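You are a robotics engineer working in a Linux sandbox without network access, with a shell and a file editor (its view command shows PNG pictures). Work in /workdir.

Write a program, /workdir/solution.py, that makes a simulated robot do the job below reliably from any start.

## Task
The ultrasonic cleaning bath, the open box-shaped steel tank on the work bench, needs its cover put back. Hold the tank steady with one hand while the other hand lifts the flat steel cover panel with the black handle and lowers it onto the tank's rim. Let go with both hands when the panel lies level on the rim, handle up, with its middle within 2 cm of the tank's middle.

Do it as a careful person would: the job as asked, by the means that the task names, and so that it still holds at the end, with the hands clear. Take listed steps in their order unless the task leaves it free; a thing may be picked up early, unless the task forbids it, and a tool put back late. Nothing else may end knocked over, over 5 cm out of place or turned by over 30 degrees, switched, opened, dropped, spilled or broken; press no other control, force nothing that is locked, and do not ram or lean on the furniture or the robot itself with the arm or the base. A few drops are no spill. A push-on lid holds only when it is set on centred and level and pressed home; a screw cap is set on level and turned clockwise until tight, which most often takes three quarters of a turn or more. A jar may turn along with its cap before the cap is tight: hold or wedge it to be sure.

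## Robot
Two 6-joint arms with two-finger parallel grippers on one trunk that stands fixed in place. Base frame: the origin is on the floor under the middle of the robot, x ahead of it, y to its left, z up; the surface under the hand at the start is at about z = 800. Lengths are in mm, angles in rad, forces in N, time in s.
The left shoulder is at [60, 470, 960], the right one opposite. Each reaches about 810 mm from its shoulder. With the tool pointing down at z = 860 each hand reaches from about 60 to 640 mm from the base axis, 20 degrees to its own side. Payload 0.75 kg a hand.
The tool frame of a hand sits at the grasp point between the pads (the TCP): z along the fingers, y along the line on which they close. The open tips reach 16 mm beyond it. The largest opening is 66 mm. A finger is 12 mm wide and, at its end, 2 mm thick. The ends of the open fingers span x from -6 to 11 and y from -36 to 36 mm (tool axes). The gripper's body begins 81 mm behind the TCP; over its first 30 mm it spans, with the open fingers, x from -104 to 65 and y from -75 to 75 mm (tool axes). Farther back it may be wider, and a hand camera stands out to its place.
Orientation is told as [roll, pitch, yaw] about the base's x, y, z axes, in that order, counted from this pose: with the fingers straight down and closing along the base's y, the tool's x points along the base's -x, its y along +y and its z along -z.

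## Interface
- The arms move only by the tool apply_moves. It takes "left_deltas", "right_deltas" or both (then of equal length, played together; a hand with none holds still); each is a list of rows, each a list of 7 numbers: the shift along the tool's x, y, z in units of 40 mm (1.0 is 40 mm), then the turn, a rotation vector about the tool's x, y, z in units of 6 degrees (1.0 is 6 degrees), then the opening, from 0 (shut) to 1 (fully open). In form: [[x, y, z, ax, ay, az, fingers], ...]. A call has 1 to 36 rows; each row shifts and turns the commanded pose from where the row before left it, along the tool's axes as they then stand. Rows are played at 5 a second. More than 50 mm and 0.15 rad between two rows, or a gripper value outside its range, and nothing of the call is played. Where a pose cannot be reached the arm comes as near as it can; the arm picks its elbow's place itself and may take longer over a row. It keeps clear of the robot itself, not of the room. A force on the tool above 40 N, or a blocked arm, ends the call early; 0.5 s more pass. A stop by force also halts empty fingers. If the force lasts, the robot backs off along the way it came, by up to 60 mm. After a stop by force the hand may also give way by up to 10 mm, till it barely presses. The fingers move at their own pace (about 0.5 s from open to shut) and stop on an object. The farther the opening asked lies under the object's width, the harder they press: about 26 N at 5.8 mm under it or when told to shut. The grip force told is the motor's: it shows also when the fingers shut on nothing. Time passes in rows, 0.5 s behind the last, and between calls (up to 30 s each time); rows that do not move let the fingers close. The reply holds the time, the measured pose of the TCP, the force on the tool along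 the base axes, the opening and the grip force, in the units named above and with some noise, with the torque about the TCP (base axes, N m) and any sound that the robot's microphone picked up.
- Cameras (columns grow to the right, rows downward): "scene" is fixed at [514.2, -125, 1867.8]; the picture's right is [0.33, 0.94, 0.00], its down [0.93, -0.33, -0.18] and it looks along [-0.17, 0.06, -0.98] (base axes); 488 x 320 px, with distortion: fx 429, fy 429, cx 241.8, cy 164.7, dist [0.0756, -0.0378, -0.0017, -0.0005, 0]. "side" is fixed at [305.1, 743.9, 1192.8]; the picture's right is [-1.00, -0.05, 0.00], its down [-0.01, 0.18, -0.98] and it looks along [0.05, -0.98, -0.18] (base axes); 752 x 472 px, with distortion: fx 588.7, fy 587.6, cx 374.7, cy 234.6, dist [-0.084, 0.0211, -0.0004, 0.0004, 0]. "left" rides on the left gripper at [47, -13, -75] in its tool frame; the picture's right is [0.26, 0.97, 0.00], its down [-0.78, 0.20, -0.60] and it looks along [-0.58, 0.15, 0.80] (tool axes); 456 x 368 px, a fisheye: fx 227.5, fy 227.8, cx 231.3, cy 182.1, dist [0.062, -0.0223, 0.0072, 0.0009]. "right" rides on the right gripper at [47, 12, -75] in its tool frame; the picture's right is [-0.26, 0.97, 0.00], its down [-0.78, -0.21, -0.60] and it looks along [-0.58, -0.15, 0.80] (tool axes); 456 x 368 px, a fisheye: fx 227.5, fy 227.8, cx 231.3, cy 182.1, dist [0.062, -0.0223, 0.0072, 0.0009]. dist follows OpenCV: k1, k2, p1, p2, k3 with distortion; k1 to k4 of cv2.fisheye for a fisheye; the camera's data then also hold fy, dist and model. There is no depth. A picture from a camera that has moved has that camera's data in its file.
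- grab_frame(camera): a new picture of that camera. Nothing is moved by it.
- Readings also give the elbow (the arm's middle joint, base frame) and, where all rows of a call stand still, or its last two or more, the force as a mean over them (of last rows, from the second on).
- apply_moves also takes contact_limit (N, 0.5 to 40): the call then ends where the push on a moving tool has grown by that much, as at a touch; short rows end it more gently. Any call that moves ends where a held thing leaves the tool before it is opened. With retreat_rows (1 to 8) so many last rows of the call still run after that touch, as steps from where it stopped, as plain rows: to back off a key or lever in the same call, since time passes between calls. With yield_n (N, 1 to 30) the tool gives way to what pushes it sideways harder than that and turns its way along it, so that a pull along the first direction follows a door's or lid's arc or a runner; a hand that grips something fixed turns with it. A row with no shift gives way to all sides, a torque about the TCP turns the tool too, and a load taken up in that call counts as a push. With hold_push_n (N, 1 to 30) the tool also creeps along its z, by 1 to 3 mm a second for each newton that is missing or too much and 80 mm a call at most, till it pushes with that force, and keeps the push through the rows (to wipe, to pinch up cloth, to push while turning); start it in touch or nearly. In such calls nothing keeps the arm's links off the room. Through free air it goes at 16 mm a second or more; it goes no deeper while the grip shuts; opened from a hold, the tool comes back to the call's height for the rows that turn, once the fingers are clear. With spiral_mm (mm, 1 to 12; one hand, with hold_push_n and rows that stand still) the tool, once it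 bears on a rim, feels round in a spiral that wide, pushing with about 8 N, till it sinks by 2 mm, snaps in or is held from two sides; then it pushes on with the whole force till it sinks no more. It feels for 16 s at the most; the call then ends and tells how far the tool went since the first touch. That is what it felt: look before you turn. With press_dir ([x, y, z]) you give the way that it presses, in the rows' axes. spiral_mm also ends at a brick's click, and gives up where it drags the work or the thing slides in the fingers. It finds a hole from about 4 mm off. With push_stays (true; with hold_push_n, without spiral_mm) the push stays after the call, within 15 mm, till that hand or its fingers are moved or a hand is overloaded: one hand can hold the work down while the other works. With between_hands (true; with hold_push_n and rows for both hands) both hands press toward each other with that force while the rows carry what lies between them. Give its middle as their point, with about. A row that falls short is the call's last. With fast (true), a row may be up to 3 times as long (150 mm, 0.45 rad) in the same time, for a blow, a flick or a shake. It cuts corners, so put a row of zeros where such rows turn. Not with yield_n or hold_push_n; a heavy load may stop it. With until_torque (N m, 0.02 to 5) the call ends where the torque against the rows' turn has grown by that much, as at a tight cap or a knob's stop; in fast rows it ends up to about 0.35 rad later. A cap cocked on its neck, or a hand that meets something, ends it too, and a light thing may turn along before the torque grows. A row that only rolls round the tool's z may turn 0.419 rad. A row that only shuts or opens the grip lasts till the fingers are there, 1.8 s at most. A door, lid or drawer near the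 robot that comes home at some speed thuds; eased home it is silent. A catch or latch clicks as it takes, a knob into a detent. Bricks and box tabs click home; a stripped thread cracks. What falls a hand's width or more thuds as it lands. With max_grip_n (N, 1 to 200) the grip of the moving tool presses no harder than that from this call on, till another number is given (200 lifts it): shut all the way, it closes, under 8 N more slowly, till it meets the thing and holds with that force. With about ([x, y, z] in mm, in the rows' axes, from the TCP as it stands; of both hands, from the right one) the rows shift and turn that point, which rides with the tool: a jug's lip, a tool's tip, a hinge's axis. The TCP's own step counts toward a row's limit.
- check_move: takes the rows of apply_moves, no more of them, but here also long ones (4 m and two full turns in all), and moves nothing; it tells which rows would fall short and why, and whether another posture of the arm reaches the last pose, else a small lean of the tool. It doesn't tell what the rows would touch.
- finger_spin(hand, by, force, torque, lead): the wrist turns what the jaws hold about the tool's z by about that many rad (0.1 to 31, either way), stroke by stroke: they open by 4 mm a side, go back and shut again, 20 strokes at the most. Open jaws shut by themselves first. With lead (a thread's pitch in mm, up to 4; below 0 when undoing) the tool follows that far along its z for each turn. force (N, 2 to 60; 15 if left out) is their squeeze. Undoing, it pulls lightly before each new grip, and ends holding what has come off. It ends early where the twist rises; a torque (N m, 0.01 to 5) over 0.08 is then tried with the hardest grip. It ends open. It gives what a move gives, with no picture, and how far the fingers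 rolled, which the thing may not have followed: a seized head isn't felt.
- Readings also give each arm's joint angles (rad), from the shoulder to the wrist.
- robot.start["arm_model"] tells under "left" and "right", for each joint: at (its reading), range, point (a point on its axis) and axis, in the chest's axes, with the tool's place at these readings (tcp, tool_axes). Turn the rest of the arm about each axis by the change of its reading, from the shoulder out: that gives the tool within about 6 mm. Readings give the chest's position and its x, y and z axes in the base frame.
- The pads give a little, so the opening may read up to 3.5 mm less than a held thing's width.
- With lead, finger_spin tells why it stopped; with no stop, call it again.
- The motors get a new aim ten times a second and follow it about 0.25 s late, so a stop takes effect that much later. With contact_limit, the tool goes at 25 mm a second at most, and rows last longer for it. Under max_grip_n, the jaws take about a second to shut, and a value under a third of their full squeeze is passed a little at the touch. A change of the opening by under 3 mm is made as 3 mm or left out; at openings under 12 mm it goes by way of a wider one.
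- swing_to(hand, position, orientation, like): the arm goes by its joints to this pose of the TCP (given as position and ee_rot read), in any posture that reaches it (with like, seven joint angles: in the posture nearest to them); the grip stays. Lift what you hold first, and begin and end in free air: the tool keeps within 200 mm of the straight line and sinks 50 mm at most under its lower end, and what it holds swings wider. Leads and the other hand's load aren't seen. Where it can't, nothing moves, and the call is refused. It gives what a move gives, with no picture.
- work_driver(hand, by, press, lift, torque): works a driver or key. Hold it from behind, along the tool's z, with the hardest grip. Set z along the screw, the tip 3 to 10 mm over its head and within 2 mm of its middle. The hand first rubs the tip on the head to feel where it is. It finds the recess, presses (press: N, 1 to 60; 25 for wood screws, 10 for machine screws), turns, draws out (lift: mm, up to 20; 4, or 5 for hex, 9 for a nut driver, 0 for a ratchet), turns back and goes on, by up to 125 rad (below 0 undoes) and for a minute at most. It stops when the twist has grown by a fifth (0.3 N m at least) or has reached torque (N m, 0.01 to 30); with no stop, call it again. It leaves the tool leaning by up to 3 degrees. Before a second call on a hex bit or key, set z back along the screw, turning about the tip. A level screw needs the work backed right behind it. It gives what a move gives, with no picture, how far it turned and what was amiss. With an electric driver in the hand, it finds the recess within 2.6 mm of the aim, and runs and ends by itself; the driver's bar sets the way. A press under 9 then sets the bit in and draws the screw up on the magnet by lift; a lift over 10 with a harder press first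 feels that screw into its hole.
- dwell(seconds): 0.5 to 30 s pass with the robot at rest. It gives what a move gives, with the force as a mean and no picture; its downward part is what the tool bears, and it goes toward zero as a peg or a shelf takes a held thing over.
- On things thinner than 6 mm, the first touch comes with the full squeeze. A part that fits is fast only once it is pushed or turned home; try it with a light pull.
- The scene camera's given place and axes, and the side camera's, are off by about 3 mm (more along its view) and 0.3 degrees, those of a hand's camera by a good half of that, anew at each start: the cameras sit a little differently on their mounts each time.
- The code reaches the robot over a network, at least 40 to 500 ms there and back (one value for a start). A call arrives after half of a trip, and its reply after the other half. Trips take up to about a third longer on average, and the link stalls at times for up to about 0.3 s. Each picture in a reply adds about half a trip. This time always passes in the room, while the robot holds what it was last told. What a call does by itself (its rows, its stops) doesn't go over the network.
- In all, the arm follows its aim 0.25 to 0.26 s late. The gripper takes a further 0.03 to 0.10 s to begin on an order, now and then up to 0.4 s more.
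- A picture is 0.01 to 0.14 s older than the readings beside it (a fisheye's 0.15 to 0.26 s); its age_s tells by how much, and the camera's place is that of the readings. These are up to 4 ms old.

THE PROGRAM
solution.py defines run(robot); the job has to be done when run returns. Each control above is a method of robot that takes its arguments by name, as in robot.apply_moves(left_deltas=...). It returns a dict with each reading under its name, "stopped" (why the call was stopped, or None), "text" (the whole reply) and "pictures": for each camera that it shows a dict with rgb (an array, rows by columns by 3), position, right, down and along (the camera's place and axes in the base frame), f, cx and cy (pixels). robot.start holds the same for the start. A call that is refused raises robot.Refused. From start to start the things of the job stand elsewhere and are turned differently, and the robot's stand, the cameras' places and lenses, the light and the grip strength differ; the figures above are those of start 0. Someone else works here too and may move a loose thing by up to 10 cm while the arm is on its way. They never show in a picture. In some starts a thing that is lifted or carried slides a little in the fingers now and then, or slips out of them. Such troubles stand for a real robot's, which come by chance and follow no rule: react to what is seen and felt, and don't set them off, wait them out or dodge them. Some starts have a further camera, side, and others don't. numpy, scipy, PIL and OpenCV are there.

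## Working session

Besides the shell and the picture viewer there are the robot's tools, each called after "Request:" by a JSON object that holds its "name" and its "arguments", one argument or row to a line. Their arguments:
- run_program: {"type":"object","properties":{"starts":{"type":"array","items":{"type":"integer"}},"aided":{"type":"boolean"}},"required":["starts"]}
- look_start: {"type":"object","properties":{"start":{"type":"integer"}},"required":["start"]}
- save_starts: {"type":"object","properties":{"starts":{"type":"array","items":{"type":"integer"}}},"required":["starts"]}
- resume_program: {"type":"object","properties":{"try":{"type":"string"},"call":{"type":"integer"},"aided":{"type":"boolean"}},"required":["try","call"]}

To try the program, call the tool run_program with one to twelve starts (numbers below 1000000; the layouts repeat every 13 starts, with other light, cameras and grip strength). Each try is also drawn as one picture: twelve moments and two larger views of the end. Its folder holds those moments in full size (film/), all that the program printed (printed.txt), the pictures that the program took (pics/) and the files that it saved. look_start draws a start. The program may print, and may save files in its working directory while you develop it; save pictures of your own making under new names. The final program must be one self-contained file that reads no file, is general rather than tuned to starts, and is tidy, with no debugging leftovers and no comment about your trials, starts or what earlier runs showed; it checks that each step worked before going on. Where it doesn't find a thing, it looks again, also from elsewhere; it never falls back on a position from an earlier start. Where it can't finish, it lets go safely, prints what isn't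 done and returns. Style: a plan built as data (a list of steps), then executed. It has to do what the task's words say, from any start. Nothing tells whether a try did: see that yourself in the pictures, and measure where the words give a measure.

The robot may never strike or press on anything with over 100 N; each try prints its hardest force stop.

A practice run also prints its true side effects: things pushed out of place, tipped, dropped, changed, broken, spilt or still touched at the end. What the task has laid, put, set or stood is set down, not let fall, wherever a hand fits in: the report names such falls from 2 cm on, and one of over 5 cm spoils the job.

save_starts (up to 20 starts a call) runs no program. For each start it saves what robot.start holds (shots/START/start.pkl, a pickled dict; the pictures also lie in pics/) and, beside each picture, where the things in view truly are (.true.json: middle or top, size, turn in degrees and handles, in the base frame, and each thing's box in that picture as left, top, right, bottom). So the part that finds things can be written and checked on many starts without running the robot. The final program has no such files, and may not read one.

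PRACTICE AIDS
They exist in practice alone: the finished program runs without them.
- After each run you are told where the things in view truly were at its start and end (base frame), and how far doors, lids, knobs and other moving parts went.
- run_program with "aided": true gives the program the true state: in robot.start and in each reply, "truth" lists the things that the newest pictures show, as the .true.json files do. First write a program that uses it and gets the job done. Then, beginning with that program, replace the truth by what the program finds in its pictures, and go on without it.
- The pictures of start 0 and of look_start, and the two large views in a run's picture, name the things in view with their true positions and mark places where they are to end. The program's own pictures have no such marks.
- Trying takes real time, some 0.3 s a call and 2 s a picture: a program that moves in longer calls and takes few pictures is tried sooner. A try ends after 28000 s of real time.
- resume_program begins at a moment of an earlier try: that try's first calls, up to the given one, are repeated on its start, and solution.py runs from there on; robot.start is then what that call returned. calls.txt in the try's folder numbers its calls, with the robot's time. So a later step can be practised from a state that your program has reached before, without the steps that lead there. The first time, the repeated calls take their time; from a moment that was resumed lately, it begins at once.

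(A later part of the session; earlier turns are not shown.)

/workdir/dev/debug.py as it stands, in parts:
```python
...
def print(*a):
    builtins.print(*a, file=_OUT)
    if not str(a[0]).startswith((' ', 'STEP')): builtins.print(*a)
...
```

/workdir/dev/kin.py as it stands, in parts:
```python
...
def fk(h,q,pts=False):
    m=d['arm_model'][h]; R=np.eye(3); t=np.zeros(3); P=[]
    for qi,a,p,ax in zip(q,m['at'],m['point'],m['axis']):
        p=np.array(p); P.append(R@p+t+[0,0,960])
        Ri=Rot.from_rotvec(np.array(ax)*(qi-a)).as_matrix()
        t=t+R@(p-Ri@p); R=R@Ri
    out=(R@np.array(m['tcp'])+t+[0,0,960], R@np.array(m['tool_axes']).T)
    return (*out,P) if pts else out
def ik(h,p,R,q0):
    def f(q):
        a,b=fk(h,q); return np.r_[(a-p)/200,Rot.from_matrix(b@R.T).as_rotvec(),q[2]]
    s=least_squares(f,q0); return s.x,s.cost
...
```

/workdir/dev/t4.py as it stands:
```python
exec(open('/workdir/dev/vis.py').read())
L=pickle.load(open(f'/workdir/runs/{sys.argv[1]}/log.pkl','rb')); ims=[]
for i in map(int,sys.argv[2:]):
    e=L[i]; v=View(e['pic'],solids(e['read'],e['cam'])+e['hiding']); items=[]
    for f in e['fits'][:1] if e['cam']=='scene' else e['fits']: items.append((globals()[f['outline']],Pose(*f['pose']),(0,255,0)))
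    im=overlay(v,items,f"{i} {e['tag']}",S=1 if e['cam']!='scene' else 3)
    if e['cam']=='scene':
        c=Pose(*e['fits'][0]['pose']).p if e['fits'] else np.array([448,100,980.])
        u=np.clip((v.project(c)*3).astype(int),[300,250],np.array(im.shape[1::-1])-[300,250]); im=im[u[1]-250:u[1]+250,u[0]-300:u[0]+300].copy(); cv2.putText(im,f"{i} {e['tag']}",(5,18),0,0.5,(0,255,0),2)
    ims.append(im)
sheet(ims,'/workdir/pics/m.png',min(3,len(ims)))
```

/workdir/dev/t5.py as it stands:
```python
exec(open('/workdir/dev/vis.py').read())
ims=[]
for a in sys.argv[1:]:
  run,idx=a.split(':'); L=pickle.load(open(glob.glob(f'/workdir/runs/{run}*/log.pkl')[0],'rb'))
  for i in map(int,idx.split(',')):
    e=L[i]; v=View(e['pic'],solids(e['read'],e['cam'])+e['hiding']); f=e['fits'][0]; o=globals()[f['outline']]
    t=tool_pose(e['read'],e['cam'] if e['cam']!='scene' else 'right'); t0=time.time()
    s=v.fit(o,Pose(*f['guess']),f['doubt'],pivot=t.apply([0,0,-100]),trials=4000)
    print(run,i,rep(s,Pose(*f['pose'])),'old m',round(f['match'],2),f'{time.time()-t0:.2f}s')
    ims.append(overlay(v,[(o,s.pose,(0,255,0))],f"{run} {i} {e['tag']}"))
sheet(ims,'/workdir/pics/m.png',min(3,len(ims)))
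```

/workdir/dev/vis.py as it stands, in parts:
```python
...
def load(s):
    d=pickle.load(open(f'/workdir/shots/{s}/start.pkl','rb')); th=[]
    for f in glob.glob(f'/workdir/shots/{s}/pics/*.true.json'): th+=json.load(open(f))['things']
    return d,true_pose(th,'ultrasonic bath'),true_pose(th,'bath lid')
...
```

Request:
{"name": "run_program", "arguments": {
  "starts": [0,3,7,9],
  "aided": true
}}

```text
start 0: the program ran to its end; ended at 55 s after 37 calls; force stops 0; side effects: bath is still touched; picture: runs/007_start0/film.png
truly, at the start (base frame, mm): ultrasonic bath middle [448.0, 100.0, 890.0], turned 90.0 degrees; bath lid middle [359.0, -299.0, 816.0], turned 88.0 degrees; air duster trigger key middle [300.0, -500.0, 969.0], slid to -0.0 (shut 0.0, open 2.0); ultrasonic bath timer knob middle [544.0, 134.0, 832.0], turned to 0.0 degrees (shut 0.0, open 270.0); air duster middle [342.0, -500.0, 883.0], turned 90.0 degrees; badge blank middle [520.0, -370.0, 803.0], turned -90.0 degrees; macro pad c key middle [516.0, 297.0, 820.0], slid to -0.0 (shut 0.0, open 4.0); macro pad b key middle [516.0, 321.0, 820.0], slid to -0.0 (shut 0.0, open 4.0); macro pad middle [540.0, 300.0, 810.0], turned -90.0 degrees; macro pad a key middle [516.0, 345.0, 820.0], slid to -0.0 (shut 0.0, open 4.0)
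truly, at the end (base frame, mm): ultrasonic bath middle [449.0, 100.0, 890.0], turned 89.0 degrees; bath lid middle [359.0, -299.0, 816.0], turned 88.0 degrees; macro pad d key middle [516.0, 273.0, 820.0], slid to -0.0 (shut 0.0, open 4.0); macro pad power switch middle [520.0, 248.0, 818.0], turned to -0.0 degrees (shut 0.0, open 24.0); macro pad c key middle [516.0, 297.0, 820.0], slid to -0.0 (shut 0.0, open 4.0); macro pad b key middle [516.0, 321.0, 820.0], slid to -0.0 (shut 0.0, open 4.0); air duster middle [342.0, -500.0, 883.0], turned 90.0 degrees; air duster trigger key middle [300.0, -500.0, 969.0], slid to -0.0 (shut 0.0, open 2.0); macro pad a key middle [516.0, 345.0, 820.0], slid to -0.0 (shut 0.0, open 4.0); macro pad middle [540.0, 300.0, 810.0], turned -90.0 degrees; ultrasonic bath timer knob middle [546.0, 133.0, 832.0], turned to 0.0 degrees (shut 0.0, open 270.0); badge blank middle [520.0, -370.0, 803.0], turned -90.0 degrees; battery tester test key middle [528.0, 432.0, 822.0], slid to -0.0 (shut 0.0, open 2.0); key switch middle [650.0, 250.0, 810.0], turned -90.0 degrees; battery tester middle [550.0, 450.0, 814.0], turned -90.0 degrees; key switch middle [650.0, 290.0, 810.0], turned -90.0 degrees
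truly, parts that move: air duster trigger key slides from 0 (shut) to 2 (open) mm: -0 at the start, -0 to -0 on the way, -0 at the end; ultrasonic bath timer knob turns from 0 (shut) to 270 (open) degrees: 0 at the start, 0 to 0 on the way, 0 at the end; macro pad c key slides from 0 (shut) to 4 (open) mm: -0 at the start, -0 to -0 on the way, -0 at the end; macro pad b key slides from 0 (shut) to 4 (open) mm: -0 at the start, -0 to -0 on the way, -0 at the end; macro pad a key slides from 0 (shut) to 4 (open) mm: -0 at the start, -0 to -0 on the way, -0 at the end; battery tester test key slides from 0 (shut) to 2 (open) mm: -0 at the start, -0 to -0 on the way, -0 at the end; macro pad d key slides from 0 (shut) to 4 (open) mm: -0 at the start, -0 to -0 on the way, -0 at the end; macro pad power switch turns from 0 (shut) to 24 (open) degrees: -0 at the start, -0 to -0 on the way, -0 at the end
SURVEY [447.2  98.3 976.5] 89.39057701461559 [-0.2 -0.4]
BIAS [-1.2 -0.3 -1.2]
Traceback (most recent call last):
  File "solution.py", line 967, in run
    try: _run(_Spy(robot))
         ~~~~^^^^^^^^^^^^^
  File "solution.py", line 909, in run
    step(job)
    ~~~~^^^^^
  File "solution.py", line 961, in g
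    _STEP[0] = f.__name__; print('STEP', f.__name__); return f(job)
                                                             ~^^^^^
  File "solution.py", line 819, in grip_handle
    raise Trouble("the fingers missed the handle")
<run_path>.Trouble: the fingers missed the handle

start 3: the program ran to its end; ended at 66 s after 33 calls; force stops 0; side effects: bath is still touched; bath lid is still touched; picture: runs/007_start3/film.png
truly, at the start (base frame, mm): ultrasonic bath middle [448.0, 150.0, 890.0], turned 90.0 degrees; bath lid middle [397.0, -91.0, 816.0], turned -3.0 degrees; air duster trigger key middle [300.0, -450.0, 969.0], slid to -0.0 (shut 0.0, open 2.0); macro pad middle [540.0, 350.0, 810.0], turned -90.0 degrees; air duster middle [342.0, -450.0, 883.0], turned 90.0 degrees
truly, at the end (base frame, mm): ultrasonic bath middle [448.0, 150.0, 890.0], turned 90.0 degrees; bath lid middle [396.0, -103.0, 833.0], turned -4.0 degrees; macro pad d key middle [516.0, 323.0, 820.0], slid to -0.0 (shut 0.0, open 4.0); macro pad power switch middle [519.0, 298.0, 818.0], turned to -0.0 degrees (shut 0.0, open 24.0); macro pad c key middle [516.0, 347.0, 820.0], slid to -0.0 (shut 0.0, open 4.0); macro pad b key middle [516.0, 371.0, 820.0], slid to -0.0 (shut 0.0, open 4.0); macro pad a key middle [516.0, 395.0, 820.0], slid to -0.0 (shut 0.0, open 4.0); macro pad middle [540.0, 350.0, 810.0], turned -90.0 degrees; badge blank middle [520.0, -320.0, 803.0], turned -90.0 degrees; key switch middle [650.0, 300.0, 810.0], turned -90.0 degrees; key switch middle [650.0, 340.0, 810.0], turned -90.0 degrees; switch tray middle [650.0, 340.0, 806.0], turned -90.0 degrees; key switch middle [650.0, 380.0, 810.0], turned -90.0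 degrees; solid state drive middle [710.0, -150.0, 805.0], turned -90.0 degrees; microfibre cloth middle [720.0, -31.0, 812.0], its own corners [[679.0, 21.0, 803.0], [673.0, 12.0, 809.0], [657.0, 3.0, 809.0], [676.0, 20.0, 821.0]], 29% lying open; air duster middle [342.0, -450.0, 883.0], turned 90.0 degrees
truly, parts that move: air duster trigger key slides from 0 (shut) to 2 (open) mm: -0 at the start, -0 to -0 on the way, -0 at the end; macro pad c key slides from 0 (shut) to 4 (open) mm: -0 at the start, -0 to -0 on the way, -0 at the end; macro pad d key slides from 0 (shut) to 4 (open) mm: -0 at the start, -0 to -0 on the way, -0 at the end; macro pad b key slides from 0 (shut) to 4 (open) mm: -0 at the start, -0 to -0 on the way, -0 at the end; macro pad a key slides from 0 (shut) to 4 (open) mm: -0 at the start, -0 to -0 on the way, -0 at the end; macro pad power switch turns from 0 (shut) to 24 (open) degrees: -0 at the start, -0 to -0 on the way, -0 at the end; battery tester test key slides from 0 (shut) to 2 (open) mm: -0 at the start, -0 to -0 on the way, -0 at the end; label printer print key slides from 0 (shut) to 2 (open) mm: -0 at the start, -0 to -0 on the way, -0 at the end
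SURVEY [443.2 150.6 979.1] 89.16632147646462 [-0.1  0.1]
BIAS [0.1 3.9 3.3]
Traceback (most recent call last):
  File "solution.py", line 967, in run
    try: _run(_Spy(robot))
         ~~~~^^^^^^^^^^^^^
  File "solution.py", line 909, in run
    step(job)
    ~~~~^^^^^
  File "solution.py", line 961, in g
    _STEP[0] = f.__name__; print('STEP', f.__name__); return f(job)
                                                             ~^^^^^
  File "solution.py", line 834, in lift_cover
    check_carried(job)
    ~~~~~~~~~~~~~^^^^^
  File "solution.py", line 827, in check_carried
    job.in_hand = right.pose.inverse() @ see_from_hand(job, right, LID, right.pose @ job.in_hand, (4, 4, 4, 0.04, 0.04, 0.04))
                                         ~~~~~~~~~~~~~^^^^^^^^^^^^^^^^^^^^^^^^^^^^^^^^^^^^^^^^^^^^^^^^^^^^^^^^^^^^^^^^^^^^^^^^
  File "solution.py", line 742, in see_from_hand
    raise Trouble("it is not where it was")
<run_path>.Trouble: it is not where it was

start 7: the program ran to its end; ended at 97 s after 62 calls; force stops 0; side effects: none; picture: runs/007_start7/film.png
truly, at the start (base frame, mm): ultrasonic bath middle [498.0, 100.0, 890.0], turned 90.0 degrees; bath lid middle [428.0, -167.0, 816.0], turned -11.0 degrees; ultrasonic bath timer knob middle [594.0, 134.0, 832.0], turned to 0.0 degrees (shut 0.0, open 270.0); macro pad c key middle [566.0, 297.0, 820.0], slid to -0.0 (shut 0.0, open 4.0); macro pad b key middle [566.0, 321.0, 820.0], slid to -0.0 (shut 0.0, open 4.0); macro pad a key middle [566.0, 345.0, 820.0], slid to -0.0 (shut 0.0, open 4.0); air duster trigger key middle [350.0, -500.0, 969.0], slid to -0.0 (shut 0.0, open 2.0); macro pad middle [590.0, 300.0, 810.0], turned -90.0 degrees
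truly, at the end (base frame, mm): ultrasonic bath middle [499.0, 100.0, 890.0], turned 90.0 degrees; bath lid middle [504.0, 86.0, 996.0], turned 85.0 degrees; air duster trigger key middle [350.0, -500.0, 969.0], slid to -0.0 (shut 0.0, open 2.0); macro pad d key middle [566.0, 273.0, 820.0], slid to -0.0 (shut 0.0, open 4.0); macro pad c key middle [566.0, 297.0, 820.0], slid to -0.0 (shut 0.0, open 4.0); macro pad b key middle [566.0, 321.0, 820.0], slid to -0.0 (shut 0.0, open 4.0); macro pad power switch middle [569.0, 248.0, 818.0], turned to -0.0 degrees (shut 0.0, open 24.0); macro pad a key middle [566.0, 345.0, 820.0], slid to -0.0 (shut 0.0, open 4.0); air duster middle [392.0, -500.0, 883.0], turned 90.0 degrees; macro pad middle [590.0, 300.0, 810.0], turned -90.0 degrees; ultrasonic bath timer knob middle [595.0, 133.0, 832.0], turned to 0.0 degrees (shut 0.0, open 270.0); battery tester test key middle [578.0, 432.0, 822.0], slid to -0.0 (shut 0.0, open 2.0); battery tester middle [600.0, 450.0, 814.0], turned -90.0 degrees; key switch middle [700.0, 290.0, 810.0], turned -90.0 degrees; key switch middle [700.0, 250.0, 810.0], turned -90.0 degrees; switch tray middle [700.0, 290.0, 806.0], turned -90.0 degrees
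truly, parts that move: ultrasonic bath timer knob turns from 0 (shut) to 270 (open) degrees: 0 at the start, 0 to 0 on the way, 0 at the end; macro pad c key slides from 0 (shut) to 4 (open) mm: -0 at the start, -0 to -0 on the way, -0 at the end; macro pad b key slides from 0 (shut) to 4 (open) mm: -0 at the start, -0 to -0 on the way, -0 at the end; macro pad a key slides from 0 (shut) to 4 (open) mm: -0 at the start, -0 to -0 on the way, -0 at the end; air duster trigger key slides from 0 (shut) to 2 (open) mm: -0 at the start, -0 to -0 on the way, -0 at the end; battery tester test key slides from 0 (shut) to 2 (open) mm: -0 at the start, -0 to -0 on the way, -0 at the end; macro pad d key slides from 0 (shut) to 4 (open) mm: -0 at the start, -0 to -0 on the way, -0 at the end; macro pad power switch turns from 0 (shut) to 24 (open) degrees: -0 at the start, -0 to -0 on the way, -0 at the end
SURVEY [493.6  96.8 968.6] 91.62112081125058 [-1.3  2.3]
BIAS [21.6 16.4 14.2]
LANDED [493.9 103.3 970.9] 90.04468326597215 [-0.9 -1.4]
CHECK [  6.1 -14.5 179.6]

start 9: the program ran to its end; ended at 59 s after 32 calls; force stops 0; side effects: bath is still touched; bath lid is still touched; picture: runs/007_start9/film.png
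truly, at the start (base frame, mm): ultrasonic bath middle [448.0, 150.0, 890.0], turned 90.0 degrees; bath lid middle [473.0, -96.0, 816.0], turned 6.0 degrees; air duster trigger key middle [300.0, -450.0, 969.0], slid to -0.0 (shut 0.0, open 2.0); ultrasonic bath timer knob middle [544.0, 184.0, 832.0], turned to 0.0 degrees (shut 0.0, open 270.0); macro pad c key middle [516.0, 347.0, 820.0], slid to -0.0 (shut 0.0, open 4.0); air duster middle [343.0, -450.0, 883.0], turned 90.0 degrees; macro pad b key middle [516.0, 371.0, 820.0], slid to -0.0 (shut 0.0, open 4.0); macro pad a key middle [516.0, 395.0, 820.0], slid to -0.0 (shut 0.0, open 4.0)
truly, at the end (base frame, mm): ultrasonic bath middle [449.0, 150.0, 890.0], turned 90.0 degrees; bath lid middle [473.0, -100.0, 834.0], turned 7.0 degrees; macro pad d key middle [516.0, 323.0, 820.0], slid to -0.0 (shut 0.0, open 4.0); macro pad power switch middle [519.0, 298.0, 818.0], turned to -0.0 degrees (shut 0.0, open 24.0); macro pad c key middle [516.0, 347.0, 820.0], slid to -0.0 (shut 0.0, open 4.0); macro pad b key middle [516.0, 371.0, 820.0], slid to -0.0 (shut 0.0, open 4.0); macro pad a key middle [516.0, 395.0, 820.0], slid to -0.0 (shut 0.0, open 4.0); macro pad middle [540.0, 350.0, 810.0], turned -90.0 degrees; ultrasonic bath timer knob middle [545.0, 183.0, 832.0], turned to 0.0 degrees (shut 0.0, open 270.0); badge blank middle [520.0, -320.0, 803.0], turned -90.0 degrees; solid state drive middle [710.0, -150.0, 805.0], turned -90.0 degrees; battery tester test key middle [528.0, 482.0, 822.0], slid to -0.0 (shut 0.0, open 2.0); microfibre cloth middle [720.0, -30.0, 812.0], its own corners [[679.0, 22.0, 803.0], [673.0, 12.0, 809.0], [657.0, 3.0, 809.0], [676.0, 20.0, 821.0]], 29% lying open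; battery tester middle [550.0, 500.0, 814.0], turned -90.0 degrees; key switch middle [650.0, 300.0, 810.0], turned -90.0 degrees; key switch middle [650.0, 340.0, 810.0], turned -90.0 degrees
truly, parts that move: air duster trigger key slides from 0 (shut) to 2 (open) mm: -0 at the start, -0 to -0 on the way, -0 at the end; ultrasonic bath timer knob turns from 0 (shut) to 270 (open) degrees: 0 at the start, 0 to 0 on the way, 0 at the end; macro pad c key slides from 0 (shut) to 4 (open) mm: -0 at the start, -0 to -0 on the way, -0 at the end; macro pad b key slides from 0 (shut) to 4 (open) mm: -0 at the start, -0 to -0 on the way, -0 at the end; macro pad a key slides from 0 (shut) to 4 (open) mm: -0 at the start, -0 to -0 on the way, -0 at the end; battery tester test key slides from 0 (shut) to 2 (open) mm: -0 at the start, -0 to -0 on the way, -0 at the end; macro pad d key slides from 0 (shut) to 4 (open) mm: -0 at the start, -0 to -0 on the way, -0 at the end; macro pad power switch turns from 0 (shut) to 24 (open) degrees: -0 at the start, -0 to -0 on the way, -0 at the end
SURVEY [453.5 151.8 981.8] 88.94516959320055 [-0.9 -0.8]
BIAS [  3.1 -12.9  -5.2]
Traceback (most recent call last):
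  File "solution.py", line 967, in run
    try: _run(_Spy(robot))
         ~~~~^^^^^^^^^^^^^
  File "solution.py", line 909, in run
    step(job)
    ~~~~^^^^^
  File "solution.py", line 961, in g
    _STEP[0] = f.__name__; print('STEP', f.__name__); return f(job)
                                                             ~^^^^^
  File "solution.py", line 834, in lift_cover
    check_carried(job)
    ~~~~~~~~~~~~~^^^^^
  File "solution.py", line 827, in check_carried
    job.in_hand = right.pose.inverse() @ see_from_hand(job, right, LID, right.pose @ job.in_hand, (4, 4, 4, 0.04, 0.04, 0.04))
                                         ~~~~~~~~~~~~~^^^^^^^^^^^^^^^^^^^^^^^^^^^^^^^^^^^^^^^^^^^^^^^^^^^^^^^^^^^^^^^^^^^^^^^^
  File "solution.py", line 742, in see_from_hand
    raise Trouble("it is not where it was")
<run_path>.Trouble: it is not where it was
```

```bash
cd /workdir; for s in 0 3 9; do echo == $s; sed -n '/STEP reach_handle/,/Traceback/p' runs/007_start$s/trace.txt | grep -v "look " | cut -c1-150; done; python dev/t5.py 007_start0:5,6,7 007_start3:6,7,8 007_start9:6,7,8
```

```text
== 0
STEP reach_handle
    grip cost 5.5 lean 37 roll -42 off 0 gap 23 yaw 88
  reach_hand r t36 n11 p[ 340.6 -298.9 1087.7] lag[ 1.5 -0.9  0.1] [-0.2 -0.2 -0. ] F[10.9  7.7  5. ] sp304 g37.0/0.0 L41.8/7.1 
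  !! right hand out of reach, approached as far as the arm can: row 8 (row 8: joint 6 at its end (1 is at the shoulder); short by 8.0 mm and 0.0 rad)
  reach_hand r t38 n10 p[ 343.6 -298.2  941.4] lag[ -1.5  -1.6 -33.6] [-0.5  1.1 -0.2] F[0.9 3.9 6. ] sp203 g37.0/0.1 L41.8/7.2 
    fit 6 right LID p[ 358.1 -300.5  797.6] y86.6 up[ 0.3 -0.4] d[-1.4 -0.  -2.4] m0.89 n58 h0.89 sp1.5
  !! right hand out of reach, approached as far as the arm can: row 1 (row 1: joint 6 at its end (1 is at the shoulder); short by 7.0 mm and 0.0 rad)
  reach_hand r t39 n10 p[ 343.3 -299.1  939. ] lag[  -3.6   -1.9 -115.4] [-0.6  1.9 -1.3] F[-0.5  4.5  5.1] sp203 g37.0/0.2 L41.8/7.2 
  reach_hand r t40 n2 p[ 341.4 -298.4  934.8] lag[  -1.3   -1.8 -111.2] [-0.4  1.  -1.1] F[-1.5 -4.3 -0.1] sp203 g37.0/0.0 L41.8/6.9 
  reach_hand r t41 n2 p[ 343.1 -297.5  937.7] lag[  -2.5   -2.7 -114.1] [-0.4  1.5 -1.3] F[-2.4  3.6  4.5] sp203 g37.0/0.1 L41.8/6.9 
  reach_hand r t42 n2 p[ 343.  -298.7  936.9] lag[  -2.6   -1.7 -113.3] [-0.4  1.4 -1.2] F[0.6 0.  2.5] sp203 g37.0/0.0 L41.8/7.3 
    fit 7 right LID p[ 361.1 -300.5  799.8] y86.7 up[-0.3 -0.4] d[ 3.  -0.   2.2] m0.91 n60 h0.80 sp1.4
  !! right hand out of reach, approached as far as the arm can: row 2 (row 2: joint 6 at its end (1 is at the shoulder); short by 5.0 mm and 0.017 rad
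  reach_hand r t44 n3 p[ 343.6 -298.9  936. ] lag[  -0.8   -1.3 -118.4] [-0.3  0.9 -0.8] F[-2.4 -1.4  3.8] sp202 g23.0/0.1 L41.6/6.7 
  reach_hand r t45 n2 p[ 343.2 -299.3  935.5] lag[   0.1   -0.8 -117.9] [-0.2  0.4 -1.1] F[-4.   1.9  1.9] sp203 g23.0/0.0 L41.6/6.7 
  reach_hand r t46 n2 p[ 343.7 -299.3  936. ] lag[  -0.2   -0.7 -118.4] [-0.1  0.1 -1.4] F[-1.8  0.8  3.3] sp202 g23.0/0.1 L41.6/6.3 
  reach_hand r t47 n2 p[ 343.7 -299.3  935.9] lag[  -0.3   -0.7 -118.3] [-0.  -0.1 -1.7] F[-2.4  1.3  3.2] sp202 g23.0/0.1 L41.6/6.3 
  !! right hand out of reach, approached as far as the arm can: row 1 (row 1: joint 6 at its end (1 is at the shoulder); short by 4.0 mm and 0.0 rad)
  reach_hand r t48 n4 p[ 344.2 -300.3  936. ] lag[  10.    -0.2 -130.3] [ 0.1 -0.3 -2. ] F[-3.8  0.   3.4] sp203 g23.0/0.1 L41.6/6.7 
  reach_hand r t49 n2 p[ 344.4 -300.4  935.8] lag[  12.    0. -130.] [-0.1 -0.8 -1.8] F[-6.3 -4.3 -1.4] sp203 g23.0/0.0 L41.6/6.4 
  reach_hand r t50 n2 p[ 344.7 -300.2  935.8] lag[  12.1   -0.1 -130. ] [ 0.1 -1.3 -1.9] F[-6.9 -5.2 -0.2] sp203 g23.0/0.0 L41.6/6.0 
  reach_hand r t51 n2 p[ 345.  -300.1  936. ] lag[  11.8   -0.3 -130.2] [ 0.4 -1.5 -2. ] F[-6.2 -4.1 -0.2] sp203 g23.0/0.0 L41.6/6.7 
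    fit 8 right LID p[ 358.3 -300.8  798.8] y86.8 up[ 0.1 -0.3] d[-2.8 -0.3 -1. ] m0.90 n60 h0.82 sp1.3
  reach_hand r t52 n3 p[ 345.4 -299.8  934.5] lag[  11.5   -1.  -132.7] [ 0.5 -1.7 -1.9] F[-8.9  0.8  3.2] sp204 g23.0/0.1 L41.6/6.6 
  reach_hand r t53 n2 p[ 345.6 -299.8  934.7] lag[  11.1   -1.1 -132.9] [ 0.6 -1.9 -1.9] F[-10.    1.5   0.7] sp204 g23.0/0.0 L41.6/6.7 
BIAS [-1.2 -0.3 -1.2]
STEP grip_handle
  grip_handl r t55 n5 p[ 345.9 -299.8  935. ] lag[  10.8   -1.1 -133.2] [ 0.6 -1.7 -2. ] F[-6.7  0.1  2. ] sp204 g0.0/20.2 L41.6/6.8 
Traceback (most recent call last):
== 3
STEP reach_handle
    grip cost 12.5 lean 58 roll -24 off -18 gap 36 yaw -4
  reach_hand r t43 n16 p[ 376.8 -101.5 1094.1] lag[ 1.4  1.3 -1.8] [-0.3  0.2 -0.4] F[ -5.2 -15.9  -5.9] sp503 g49.9/0.0 L42.5/6.9 
  reach_hand r t46 n11 p[378.6 -99.4 919.2] lag[-0.4 -0.8 -6.9] [-1.   0.3  0.2] F[0.2 3.8 5.2] sp454 g49.9/0.1 L42.5/7.2 
    fit 6 right LID p[397.5 -79.4 804.4] y-3.1 up[-1.4 -1.6] d[2.  6.  4.4] m0.98 n82 h1.00 sp2.2
  reach_hand r t49 n8 p[380.5 -73.4 858.8] lag[-2.   3.3 -3.2] [ 0.1 -0.   0.7] F[ -5.1 -13.6   4.7] sp474 g49.9/0.1 L42.5/7.1 
  reach_hand r t50 n2 p[378.7 -69.2 859.6] lag[-1.9  3.2 -0.3] [0.4 0.1 0.5] F[-2.4 -6.7  1.4] sp474 g49.9/0.0 L42.5/7.1 
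    fit 7 right LID p[396.1 -80.8 803.7] y-3.0 up[-1.2 -1.4] d[-1.4 -1.5 -0.7] m0.83 n80 h0.67 sp1.6
  reach_hand r t53 n3 p[378.7 -66.6 859.1] lag[-2.9 -0.7 -5.6] [-0.4  0.6  0.3] F[2.5 6.  2.5] sp475 g35.9/0.2 L42.5/7.3 
  reach_hand r t54 n3 p[377.3 -68.4 856.2] lag[-2.6 -2.8 -7.9] [-1.1  0.6  0.1] F[1.5 3.  3.8] sp473 g35.9/0.0 L42.5/6.6 
  reach_hand r t56 n2 p[376.4 -70.3 852.7] lag[-1.4 -3.1 -6.8] [-1.1  0.3 -0.1] F[1.  1.9 3.5] sp473 g35.9/0.0 L42.5/7.2 
  reach_hand r t57 n4 p[377.3 -76.5 839.2] lag[-1.1 -3.3 -6.9] [-0.9  0.7 -0.1] F[-0.5  5.2  3.6] sp468 g35.9/0.0 L42.5/6.8 
    fit 8 right LID p[395.6 -81.5 803.3] y-2.8 up[-1.  -1.2] d[-0.5 -0.7 -0.4] m0.84 n74 h0.71 sp2.5
  reach_hand r t60 n3 p[377.  -78.8 835.6] lag[-0.9 -3.3 -7.5] [-0.8  0.6  0.1] F[-0.3  5.1  3.7] sp467 g35.9/0.0 L42.5/7.1 
BIAS [0.1 3.9 3.3]
STEP grip_handle
  grip_handl r t62 n5 p[377.  -79.2 835.1] lag[-0.9 -2.9 -7. ] [-0.7  0.6  0. ] F[0.4 3.8 4.7] sp466 g7.0/32.7 L42.5/7.3 
STEP lift_cover
  lift_cover r t64 n5 p[374.5 -93.7 836. ] lag[ 1.6  1.7 12.1] [ 1.3 -0.2  0.2] F[  4.6  16.3 -10.7] sp456 g7.0/33.5 L42.5/7.0 
  lift_cover r t66 n5 p[376.5 -90.7 852.4] lag[ 2.   3.4 14.8] [ 1.7 -0.6  0.2] F[  1.2   6.1 -10.8] sp455 g7.0/33.3 L42.5/7.0 
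    fit 9 right LID p[394.1 -93.1 822.1] y-3.5 up[-1.2 -2.5] d[-0.8  0.1  1.6] m0.93 n43 h0.00 sp3.9
Traceback (most recent call last):
== 9
STEP reach_handle
    grip cost 9.8 lean 58 roll -24 off -18 gap 36 yaw 6
  reach_hand r t40 n15 p[ 444.2 -114.4 1094.2] lag[ 2.7  0.7 -1.9] [-0.3  0.1 -0.4] F[ -6.8 -14.2  -4.8] sp492 g50.0/0.0 L35.3/7.7 
  reach_hand r t43 n11 p[ 447.6 -113.7  920.2] lag[-0.7  0.  -7.9] [-1.   0.5  0.2] F[-0.2  3.3  5.2] sp440 g50.0/0.0 L35.3/7.9 
    fit 6 right LID p[ 467.5 -109.4  792.7] y4.1 up[ 1.3 -0. ] d[  1.5 -12.8  -7.3] m0.96 n71 h1.00 sp3.0
  reach_hand r t46 n9 p[ 450.2 -102.8  849. ] lag[-1.   2.6 -5.5] [-0.3  0.   0.2] F[ -6.5 -11.8   5. ] sp456 g50.0/0.0 L35.3/7.8 
  reach_hand r t47 n2 p[450.5 -99.7 850.6] lag[-1.6  2.1 -4.7] [-0.2 -0.2  0.1] F[ -5.1 -14.4   4.8] sp458 g50.0/0.0 L35.3/7.3 
    fit 7 right LID p[ 468.3 -108.9  794.9] y4.1 up[ 1.7 -0.1] d[0.8 0.6 2.2] m0.75 n72 h0.57 sp1.8
  reach_hand r t49 n2 p[450.1 -99.7 846.1] lag[-0.7  2.1 -5.1] [-0.1 -0.1  0.4] F[ -4.5 -10.    4.9] sp459 g36.0/0.1 L34.9/7.9 
  reach_hand r t50 n4 p[ 451.8 -102.3  833.1] lag[-1.4 -1.7 -7.2] [-0.5  0.4  0.1] F[0.6 3.4 3.7] sp455 g36.0/0.1 L34.9/8.2 
  reach_hand r t52 n2 p[ 450.9 -105.7  829.9] lag[-1.2 -2.1 -6. ] [-0.5  0.5 -0.2] F[1.4 4.5 3.2] sp453 g36.0/0.0 L34.9/7.6 
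    fit 8 right LID p[ 469.1 -109.5  794.8] y4.0 up[1.7 0.5] d[ 0.8 -0.6 -0.1] m0.78 n69 h0.67 sp2.5
  reach_hand r t53 n2 p[ 451.4 -108.8  826.3] lag[-0.7 -1.4 -5. ] [-0.6  0.1 -0.1] F[-5.9 -8.8  4.6] sp453 g36.0/0.0 L34.9/8.0 
BIAS [  3.1 -12.9  -5.2]
STEP grip_handle
  grip_handl r t55 n5 p[ 451.5 -108.7  826.2] lag[-0.8 -1.5 -4.9] [-0.5  0.1 -0.1] F[-4.6 -7.2  5.5] sp453 g7.2/33.1 L34.9/8.4 
STEP lift_cover
  lift_cover r t57 n5 p[ 448.6 -113.7  826.4] lag[ 2.1  0.1 14.9] [ 0.8 -0.9  0.1] F[  7.7  13.5 -12.1] sp451 g7.2/33.1 L34.9/8.4 
  lift_cover r t59 n5 p[ 450.8 -112.9  843.7] lag[ 2.8  0.8 17.4] [ 1.5 -1.3  0.1] F[  6.2  10.7 -11.4] sp450 g7.2/33.0 L34.9/7.4 
    fit 9 right LID p[ 469.4 -113.9  814.2] y3.4 up[0.9 0. ] d[1.2 0.1 1.9] m0.84 n36 h0.00 sp3.8
Traceback (most recent call last):
007_start0 5 d=[0. 0. 0.] dyaw=0.0 tilt=0.4 m=0.91 n=48 h=0.00 sp=4.6 old m 0.91 0.12s
007_start0 6 d=[0. 0. 0.] dyaw=0.0 tilt=0.5 m=0.89 n=58 h=0.89 sp=1.5 old m 0.89 0.11s
007_start0 7 d=[0. 0. 0.] dyaw=0.0 tilt=0.5 m=0.91 n=60 h=0.80 sp=1.4 old m 0.91 0.07s
007_start3 6 d=[0. 0. 0.] dyaw=0.0 tilt=2.1 m=0.98 n=82 h=1.00 sp=2.2 old m 0.98 0.12s
007_start3 7 d=[0. 0. 0.] dyaw=0.0 tilt=1.8 m=0.83 n=80 h=0.67 sp=1.6 old m 0.83 0.08s
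007_start3 8 d=[0. 0. 0.] dyaw=0.0 tilt=1.6 m=0.84 n=74 h=0.71 sp=2.5 old m 0.84 0.08s
007_start9 6 d=[0. 0. 0.] dyaw=0.0 tilt=1.3 m=0.96 n=71 h=1.00 sp=3.0 old m 0.96 0.11s
007_start9 7 d=[0. 0. 0.] dyaw=0.0 tilt=1.7 m=0.75 n=72 h=0.57 sp=1.8 old m 0.75 0.07s
007_start9 8 d=[0. 0. 0.] dyaw=0.0 tilt=1.8 m=0.78 n=69 h=0.67 sp=2.5 old m 0.78 0.08s
```

View /workdir/pics/m.png

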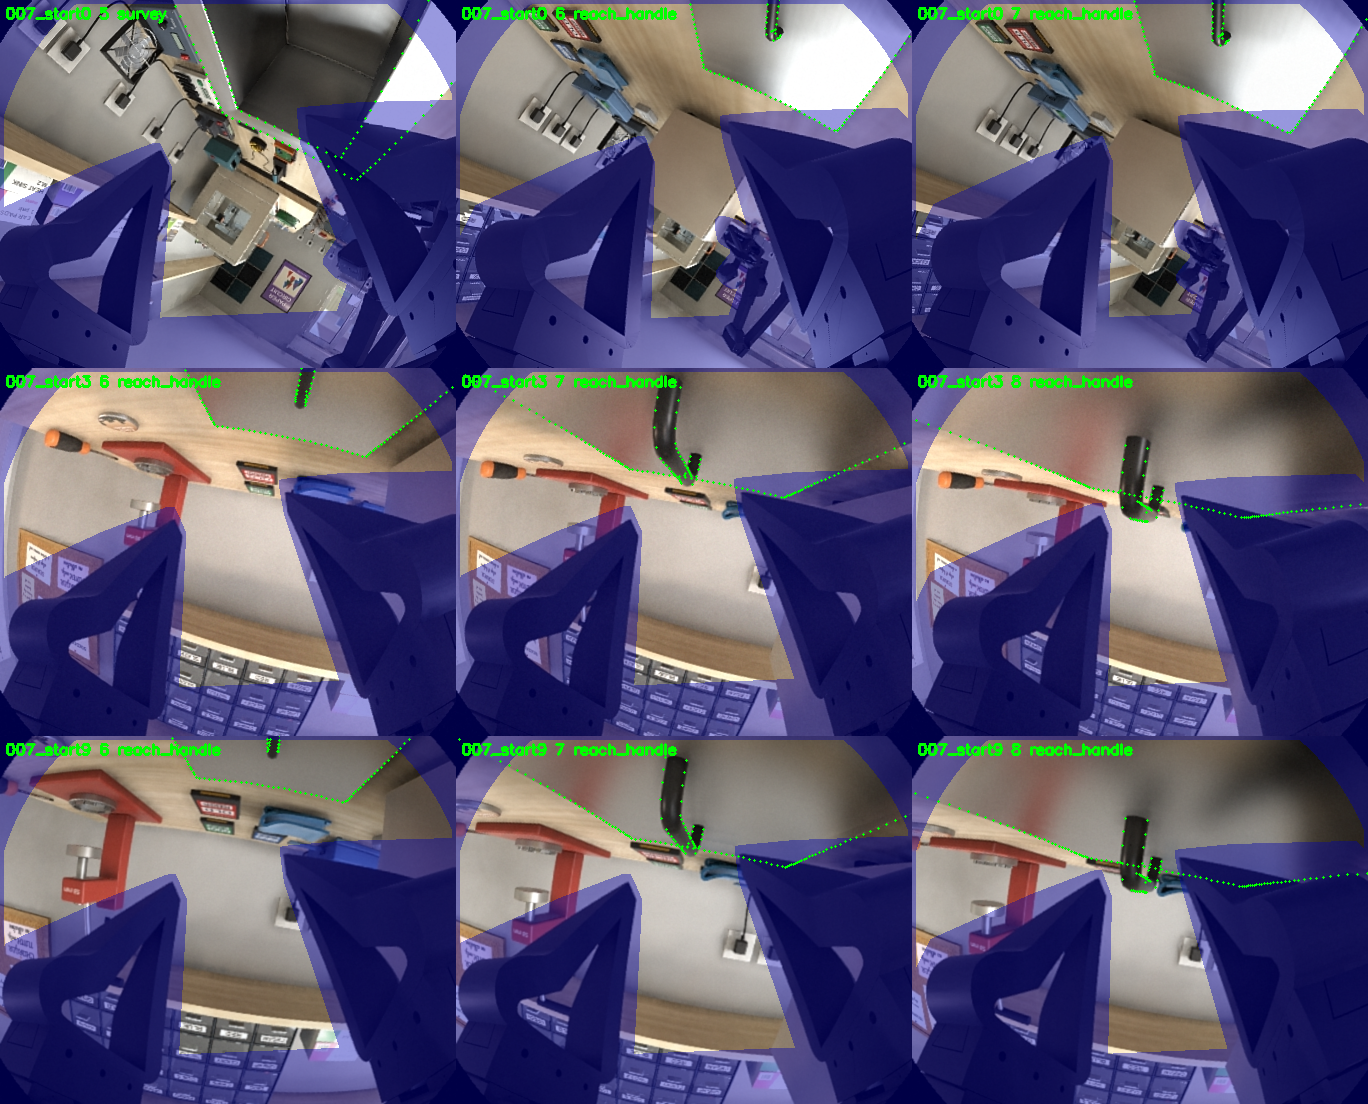

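```bash
cd /workdir; python - <<'E'
import pickle,sys
sys.path.insert(0,'dev')
from kin import *
np.set_printoptions(precision=2)
L=pickle.load(open('runs/007_start0/log.pkl','rb'))
for e in L[5:]: print(e['tag'],e['read']['right_joint angles'],e['read']['right_position'])
q=L[6]['read']['right_joint angles']; p,R=fk('right',q)
for dz in (150,100,50,0,-20,-50,-80,-110): 
    q1,c=ik('right',p+[0,0,dz],R,q); print(dz,q1)
E
sed -n '/STEP survey/,$p' runs/007_start7/trace.txt | cut -c1-165 | sed 's/ tank .*//' | grep -v "^STEP"
```

```text
survey [1.023, 0.527, 0.0, 1.068, -0.25, 0.637, -0.674] [429.3, 77.8, 1062.8]
reach_handle [0.311, -0.323, 0.0, 2.653, 1.766, 0.403, -3.074] [343.6, -298.2, 941.4]
reach_handle [0.325, -0.316, 0.0, 2.655, 1.772, 0.375, -3.046] [343.0, -298.7, 936.9]
reach_handle [0.316, -0.307, 0.0, 2.653, 1.778, 0.384, -3.068] [345.0, -300.1, 936.0]
150 [ 0.31 -0.6  -0.    2.28  0.66  0.67 -1.84]
100 [ 0.31 -0.56 -0.    2.43  0.85  0.54 -2.07]
50 [ 0.31 -0.47  0.    2.55  1.2   0.43 -2.46]
0 [ 0.31 -0.32  0.    2.65  1.77  0.4  -3.07]
-20 [ 0.31 -0.25  0.    2.68  2.    0.44 -3.33]
-50 [ 0.31 -0.11  0.    2.72  2.27  0.53 -3.63]
-80 [ 0.31  0.04  0.    2.74  2.45  0.65 -3.85]
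-110 [ 0.31  0.21 -0.    2.74  2.57  0.79 -4.  ]
    grip cost 6.9 lean 55 roll -27 off -18 gap 32 yaw -12
  survey     r t27 n20 p[ 398.6  -40.9 1085.1] lag[-0.8  3.2 -0.5] [ 0.1 -0.1  0.4] F[-11.8 -10.6  -4.7] sp451 g66.1/0.0 L42.3/5.3 
  survey     r t29 n10 p[ 473.8   59.4 1064. ] lag[-0.6  2.6 -0.9] [ 0.1 -0.1  0.3] F[-19.1 -18.9  -7.2] sp554 g66.1/0.1 L42.3/5.4 
    look 5 right TRUE lid [428.0, -167.0, 816.0] y-11 t0 z800 
    fit 5 right RIM p[497.7  89.7 788.8] y91.6 up[-1.3  2.3] d[  6.7 -10.2 -11.2] m0.78 n52 h0.00 sp3.8
SURVEY [493.6  96.8 968.6] 91.62112081125058 [-1.3  2.3]
  survey     r t31 n6 p[ 398.5  -34.1 1071.6] lag[-0.7 -3.6 13. ] [ 0.9 -1.1 -0.2] F[13.6 13.2  2.8] sp453 g66.1/0.1 L42.3/5.1 
    grip cost 6.9 lean 55 roll -27 off -18 gap 32 yaw -12
  reach_hand r t35 n17 p[ 401.1 -155.1 1093.4] lag[ 3.4  0.1 -1.7] [-0.2 -0.1 -0.4] F[ -8.1 -17.3  -5.4] sp501 g45.8/0.1 L42.3/5.5 
  reach_hand r t38 n10 p[ 403.4 -152.2  917.7] lag[ 1.1 -2.8 -6. ] [-1.   0.2  0.3] F[1.  5.5 6. ] sp450 g45.8/0.1 L42.3/5.3 
    look 6 right TRUE lid [428.0, -167.0, 816.0] y-11 t0 z800 
    fit 6 right LID p[ 441.8 -156.   815.2] y-8.0 up[-3.9  2.3] d[22.1 11.8 15.2] m0.91 n88 h1.00 sp2.1
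  reach_hand r t40 n7 p[ 420.9 -142.6  869. ] lag[ 2.4 -0.1 -4. ] [-0.2 -0.2  0.1] F[ -5.4 -10.1   4.8] sp453 g45.8/0.0 L42.3/5.5 
  reach_hand r t41 n2 p[ 422.3 -140.7  869.7] lag[ 2.4  0.7 -2.6] [ 0.  -0.1  0.2] F[ -6.8 -12.1   5. ] sp455 g45.8/0.1 L42.3/5.2 
    look 7 right TRUE lid [428.0, -167.0, 816.0] y-11 t0 z800 
    fit 7 right LID p[ 441.6 -152.5  814.3] y-7.6 up[-3.6  2.4] d[-0.2  3.5 -1. ] m0.81 n72 h0.62 sp2.5
  reach_hand r t42 n3 p[ 423.4 -137.1  862.7] lag[ 1.2  1.5 -3.1] [-0.1 -0.2  0.4] F[ -7.2 -14.3   4.7] sp458 g31.8/0.0 L42.3/5.4 
  reach_hand r t44 n4 p[ 422.8 -138.4  851.7] lag[ 0.6 -4.3 -6.6] [-0.9 -0.1  0.3] F[0.9 5.6 4.7] sp455 g31.8/0.1 L42.3/5.4 
  reach_hand r t45 n3 p[ 422.2 -144.4  847.5] lag[ 0.5 -4.1 -5.9] [-0.9  0.2  0.2] F[1.3 5.8 4.6] sp450 g31.8/0.0 L42.3/5.9 
    look 8 right TRUE lid [428.0, -167.0, 816.0] y-11 t0 z800 
    fit 8 right LID p[ 441.3 -151.4  814.2] y-7.4 up[-3.3  2.5] d[-0.3  1.1 -0. ] m0.82 n71 h0.58 sp2.7
  reach_hand r t46 n2 p[ 422.7 -145.4  845.1] lag[-0.2 -3.7 -6.2] [-0.8  0.6  0.3] F[0.3 2.4 4.2] sp450 g31.8/0.0 L42.3/4.9 
BIAS [21.6 16.4 14.2]
  grip_handl r t48 n5 p[ 422.6 -145.2  844.3] lag[-0.1 -3.9 -5.4] [-0.6  0.3 -0. ] F[-1.   1.4  5. ] sp450 g7.3/28.1 L42.3/5.5 
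  lift_cover r t50 n5 p[ 420.  -155.   844.8] lag[ 2.5 -0.2 14.1] [ 0.9 -0.8  0.1] F[  7.9  15.5 -13. ] sp443 g7.3/27.8 L42.3/5.3 
  lift_cover r t51 n5 p[ 422.1 -152.5  861.9] lag[ 2.9  1.  16.5] [ 1.3 -1.3 -0. ] F[  3.6   7.8 -11.1] sp443 g7.3/27.8 L42.3/5.0 
    look 9 right TRUE lid [427.0, -175.0, 834.0] y-12 t1 z816 
    fit 9 right LID p[ 440.9 -159.7  830.9] y-7.8 up[-3.6  2.2] d[ 0.4 -0.8 -0.8] m0.87 n39 h1.00 sp4.0
  lift_cover r t54 n13 p[ 422.  -162.7 1056. ] lag[ 2.3 -2.2 17.3] [ 1.8 -1.5 -0.1] F[ -0.6  -1.5 -11.2] sp479 g7.3/28.6 L42.3/5.4 
    look 10 right TRUE lid [427.0, -176.0, 1025.0] y-9 t5 z995 
    fit 10 right LID p[ 438.1 -169.5 1023.5] y-7.8 up[0.8 1.1] d[-0.3 -0.2 -0. ] m0.84 n38 h1.00 sp4.1
  carry_cove r t56 n3 p[ 422.2 -163.2 1066.2] lag[ 1.7 -2.3 18.5] [ 1.7 -1.9 -0.1] F[ -1.7   0.2 -11.5] sp482 g7.3/27.9 L42.3/4.7 
  carry_cove r t63 n31 p[ 467.7   56.8 1075.5] lag[1.3 2.  4.9] [ 0.7 -0.4 -0. ] F[-20.3 -17.9  -9.3] sp555 g7.3/28.4 L42.3/4.7 
    look 11 right TRUE lid [479.0, 60.0, 1068.0] y87 t5 z1039 
    fit 11 right LID p[ 472.3   73.  1042.5] y90.0 up[0.4 0.7] d[ 0.9 -0.7 -0.4] m0.76 n32 h1.00 sp4.1
  carry_cove r t65 n6 p[ 488.6   83.7 1041.6] lag[-1.2  1.6  4.1] [ 0.5 -0.5  0. ] F[-21.8 -22.6  -7.3] sp572 g7.3/27.8 L42.3/5.3 
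  lower_cove r t66 n4 p[ 488.8   84.8 1032.6] lag[-1.4  0.5 -1.9] [ 0.1 -0.1 -0. ] F[6.4 4.6 5.1] sp569 g7.3/28.0 L42.3/5.5 
  lower_cove r t67 n2 p[ 488.1   84.6 1026.8] lag[-0.7  0.7 -1.1] [ 0.1 -0.1 -0. ] F[6.2 4.7 5.3] sp566 g7.3/27.8 L42.3/5.5 
  lower_cove r t68 n2 p[ 488.    84.2 1022. ] lag[-0.6  1.1 -1.3] [ 0.1 -0.1 -0. ] F[6.2 5.  5. ] sp565 g7.3/28.0 L42.3/5.5 
  lower_cove r t69 n2 p[ 487.4   84.2 1016.9] lag[-0.   1.1 -1.2] [ 0.1 -0.2 -0.1] F[6.1 3.6 5.3] sp563 g7.3/27.7 L42.3/5.2 
  lower_cove r t70 n2 p[ 487.1   84.1 1013.2] lag[ 0.3  1.2 -2.5] [ 0.1  0.1 -0.3] F[0.3 0.3 4.2] sp562 g7.3/28.1 L42.3/4.7 
  lower_cove r t71 n2 p[ 487.6   84.5 1009.8] lag[-0.2  0.8 -4.1] [-0.1  0.2 -0.2] F[5.4 4.2 4.8] sp561 g7.3/28.6 L42.3/5.6 
  lower_cove r t72 n2 p[ 487.6   84.6 1005.6] lag[-0.2  0.7 -4.9] [-0.2  0.1 -0.3] F[4.2 5.2 4.9] sp560 g7.3/28.2 L42.3/5.2 
  lower_cove r t73 n2 p[ 487.7   85.2 1003.2] lag[-0.3  0.1 -7.5] [-0.3  0.3 -0.2] F[5.1 4.5 7. ] sp559 g7.3/27.9 L42.3/5.2 
  lower_cove r t74 n2 p[ 488.5   85.9 1003.2] lag[ -1.1  -0.6 -12.5] [-0.8  0.5 -0.2] F[5.3 3.7 9.7] sp559 g7.3/28.4 L42.3/5.1 
    look 12 scene TRUE lid [504.0, 86.0, 996.0] y85 t0 z980 
LANDED [493.9 103.3 970.9] 90.04468326597215 [-0.9 -1.4]
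  lower_cove r t75 n4 p[ 488.5   86.  1003.2] lag[ 0.  -0.1  0. ] [ 0.  -0.1  0. ] F[-14.9 -13.8  -2. ] sp559 g7.3/28.2 L42.3/5.1 
  release_co r t77 n4 p[ 488.4   85.8 1003. ] lag[0.1 0.1 0.2] [ 0.2 -0.2 -0. ] F[-14.  -13.4  -1.3] sp559 g32.2/0.0 L42.3/4.9 
  release_co r t78 n3 p[ 487.6   85.7 1001.6] lag[-2.8  0.  10.7] [ 0.5 -0.5  0.2] F[11.2  8.3  0.8] sp559 g32.2/0.1 L42.3/5.2 
  release_co r t80 n4 p[ 484.8   86.7 1000.3] lag[-2.9 -1.  22.5] [ 1.3 -1.5  0.3] F[14.4 14.4 -2.9] sp559 g32.2/0.2 L42.3/5.3 
  release_co r t81 n4 p[ 483.2   87.  1006.4] lag[-1.4 -2.4 28.2] [ 1.7 -2.1  0.1] F[ 8.   8.4 -4.4] sp559 g32.2/0.1 L42.3/4.7 
  release_co r t82 n3 p[ 483.4   86.4 1015.5] lag[-0.1 -3.1 24.4] [ 1.3 -1.7 -0.1] F[22.  22.5  0.3] sp559 g32.2/0.1 L42.3/5.0 
  release_co r t83 n2 p[ 483.9   85.1 1019.2] lag[-3.1 -2.7 24.4] [ 1.1 -1.2  0.1] F[19.3 18.1 -1.4] sp559 g40.2/0.2 L42.3/5.1 
  release_co r t85 n4 p[ 476.7   83.5 1032.1] lag[-4.4 -1.  22.1] [ 0.9 -1.   0.2] F[20.1 20.5 -0.8] sp557 g48.3/0.0 L42.3/4.9 
  release_co r t86 n6 p[ 448.8   55.  1058.3] lag[-0.6 -4.4 20.3] [ 1.3 -1.5 -0.1] F[17.9 19.6  2.5] sp530 g60.2/0.1 L42.3/5.1 
  release_co r t88 n7 p[ 360.   -62.2 1096.9] lag[-1.7 -2.4  6.2] [ 0.5 -0.6 -0.3] F[11.2 12.1  1.2] sp422 g60.2/0.1 L42.3/4.9 
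  release_co r t91 n0 p[ 203.9 -520.9 1147.2] lag[-3.9  0.9  2.8] [-0.3 -0.5 -0.7] F[ 7.8 -0.7  5.2] sp417 g60.2/0.0 L42.3/4.9 
    look 13 scene TRUE lid [504.0, 86.0, 996.0] y85 t0 z980 
    fit 13 scene LID p[497.1  85.3 979.6] y85.0 up[0. 0.] d[  6.1 -14.5  -0.4] m0.73 n125 h1.00 sp2.3
CHECK [  6.1 -14.5 179.6]
  release_ta l t93 n6 p[414.3 232.  934.4] lag[ 3.1 -1.6  6.9] [-0.9 -0.9  0.4] F[-2.   0.3  0.3] sp237 g66.1/0.1 L66.1/0.1 
  release_ta l t97 n16 p[ 374.1  270.7 1037. ] lag[ 1.5  0.4 14.4] [-0.7 -1.7  0.3] F[  0.7  -0.7 -10.5] sp220 g66.1/0.1 L66.1/0.1 
```

```bash
cd /workdir; python dev/t5.py 007_start7:5,11 007_start3:5 007_start9:5,9 007_start3:9; python dev/t4.py 007_start7 12 13; cp pics/m.png pics/m2.png;  python dev/t5.py 007_start7:5,11 007_start3:5 007_start9:5,9 007_start3:9 >/dev/null
```

```text
007_start7 5 d=[0. 0. 0.] dyaw=0.0 tilt=2.6 m=0.78 n=52 h=0.00 sp=3.8 old m 0.78 0.11s
007_start7 11 d=[0. 0. 0.] dyaw=0.0 tilt=0.8 m=0.76 n=32 h=1.00 sp=4.1 old m 0.76 0.10s
007_start3 5 d=[0. 0. 0.] dyaw=0.0 tilt=0.1 m=0.91 n=60 h=0.00 sp=3.6 old m 0.91 0.10s
007_start9 5 d=[0. 0. 0.] dyaw=0.0 tilt=1.2 m=0.76 n=55 h=0.00 sp=4.4 old m 0.76 0.09s
007_start9 9 d=[0. 0. 0.] dyaw=0.0 tilt=0.9 m=0.84 n=36 h=0.00 sp=3.8 old m 0.84 0.11s
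007_start3 9 d=[0. 0. 0.] dyaw=0.0 tilt=2.8 m=0.93 n=43 h=0.00 sp=3.9 old m 0.93 0.10s
```

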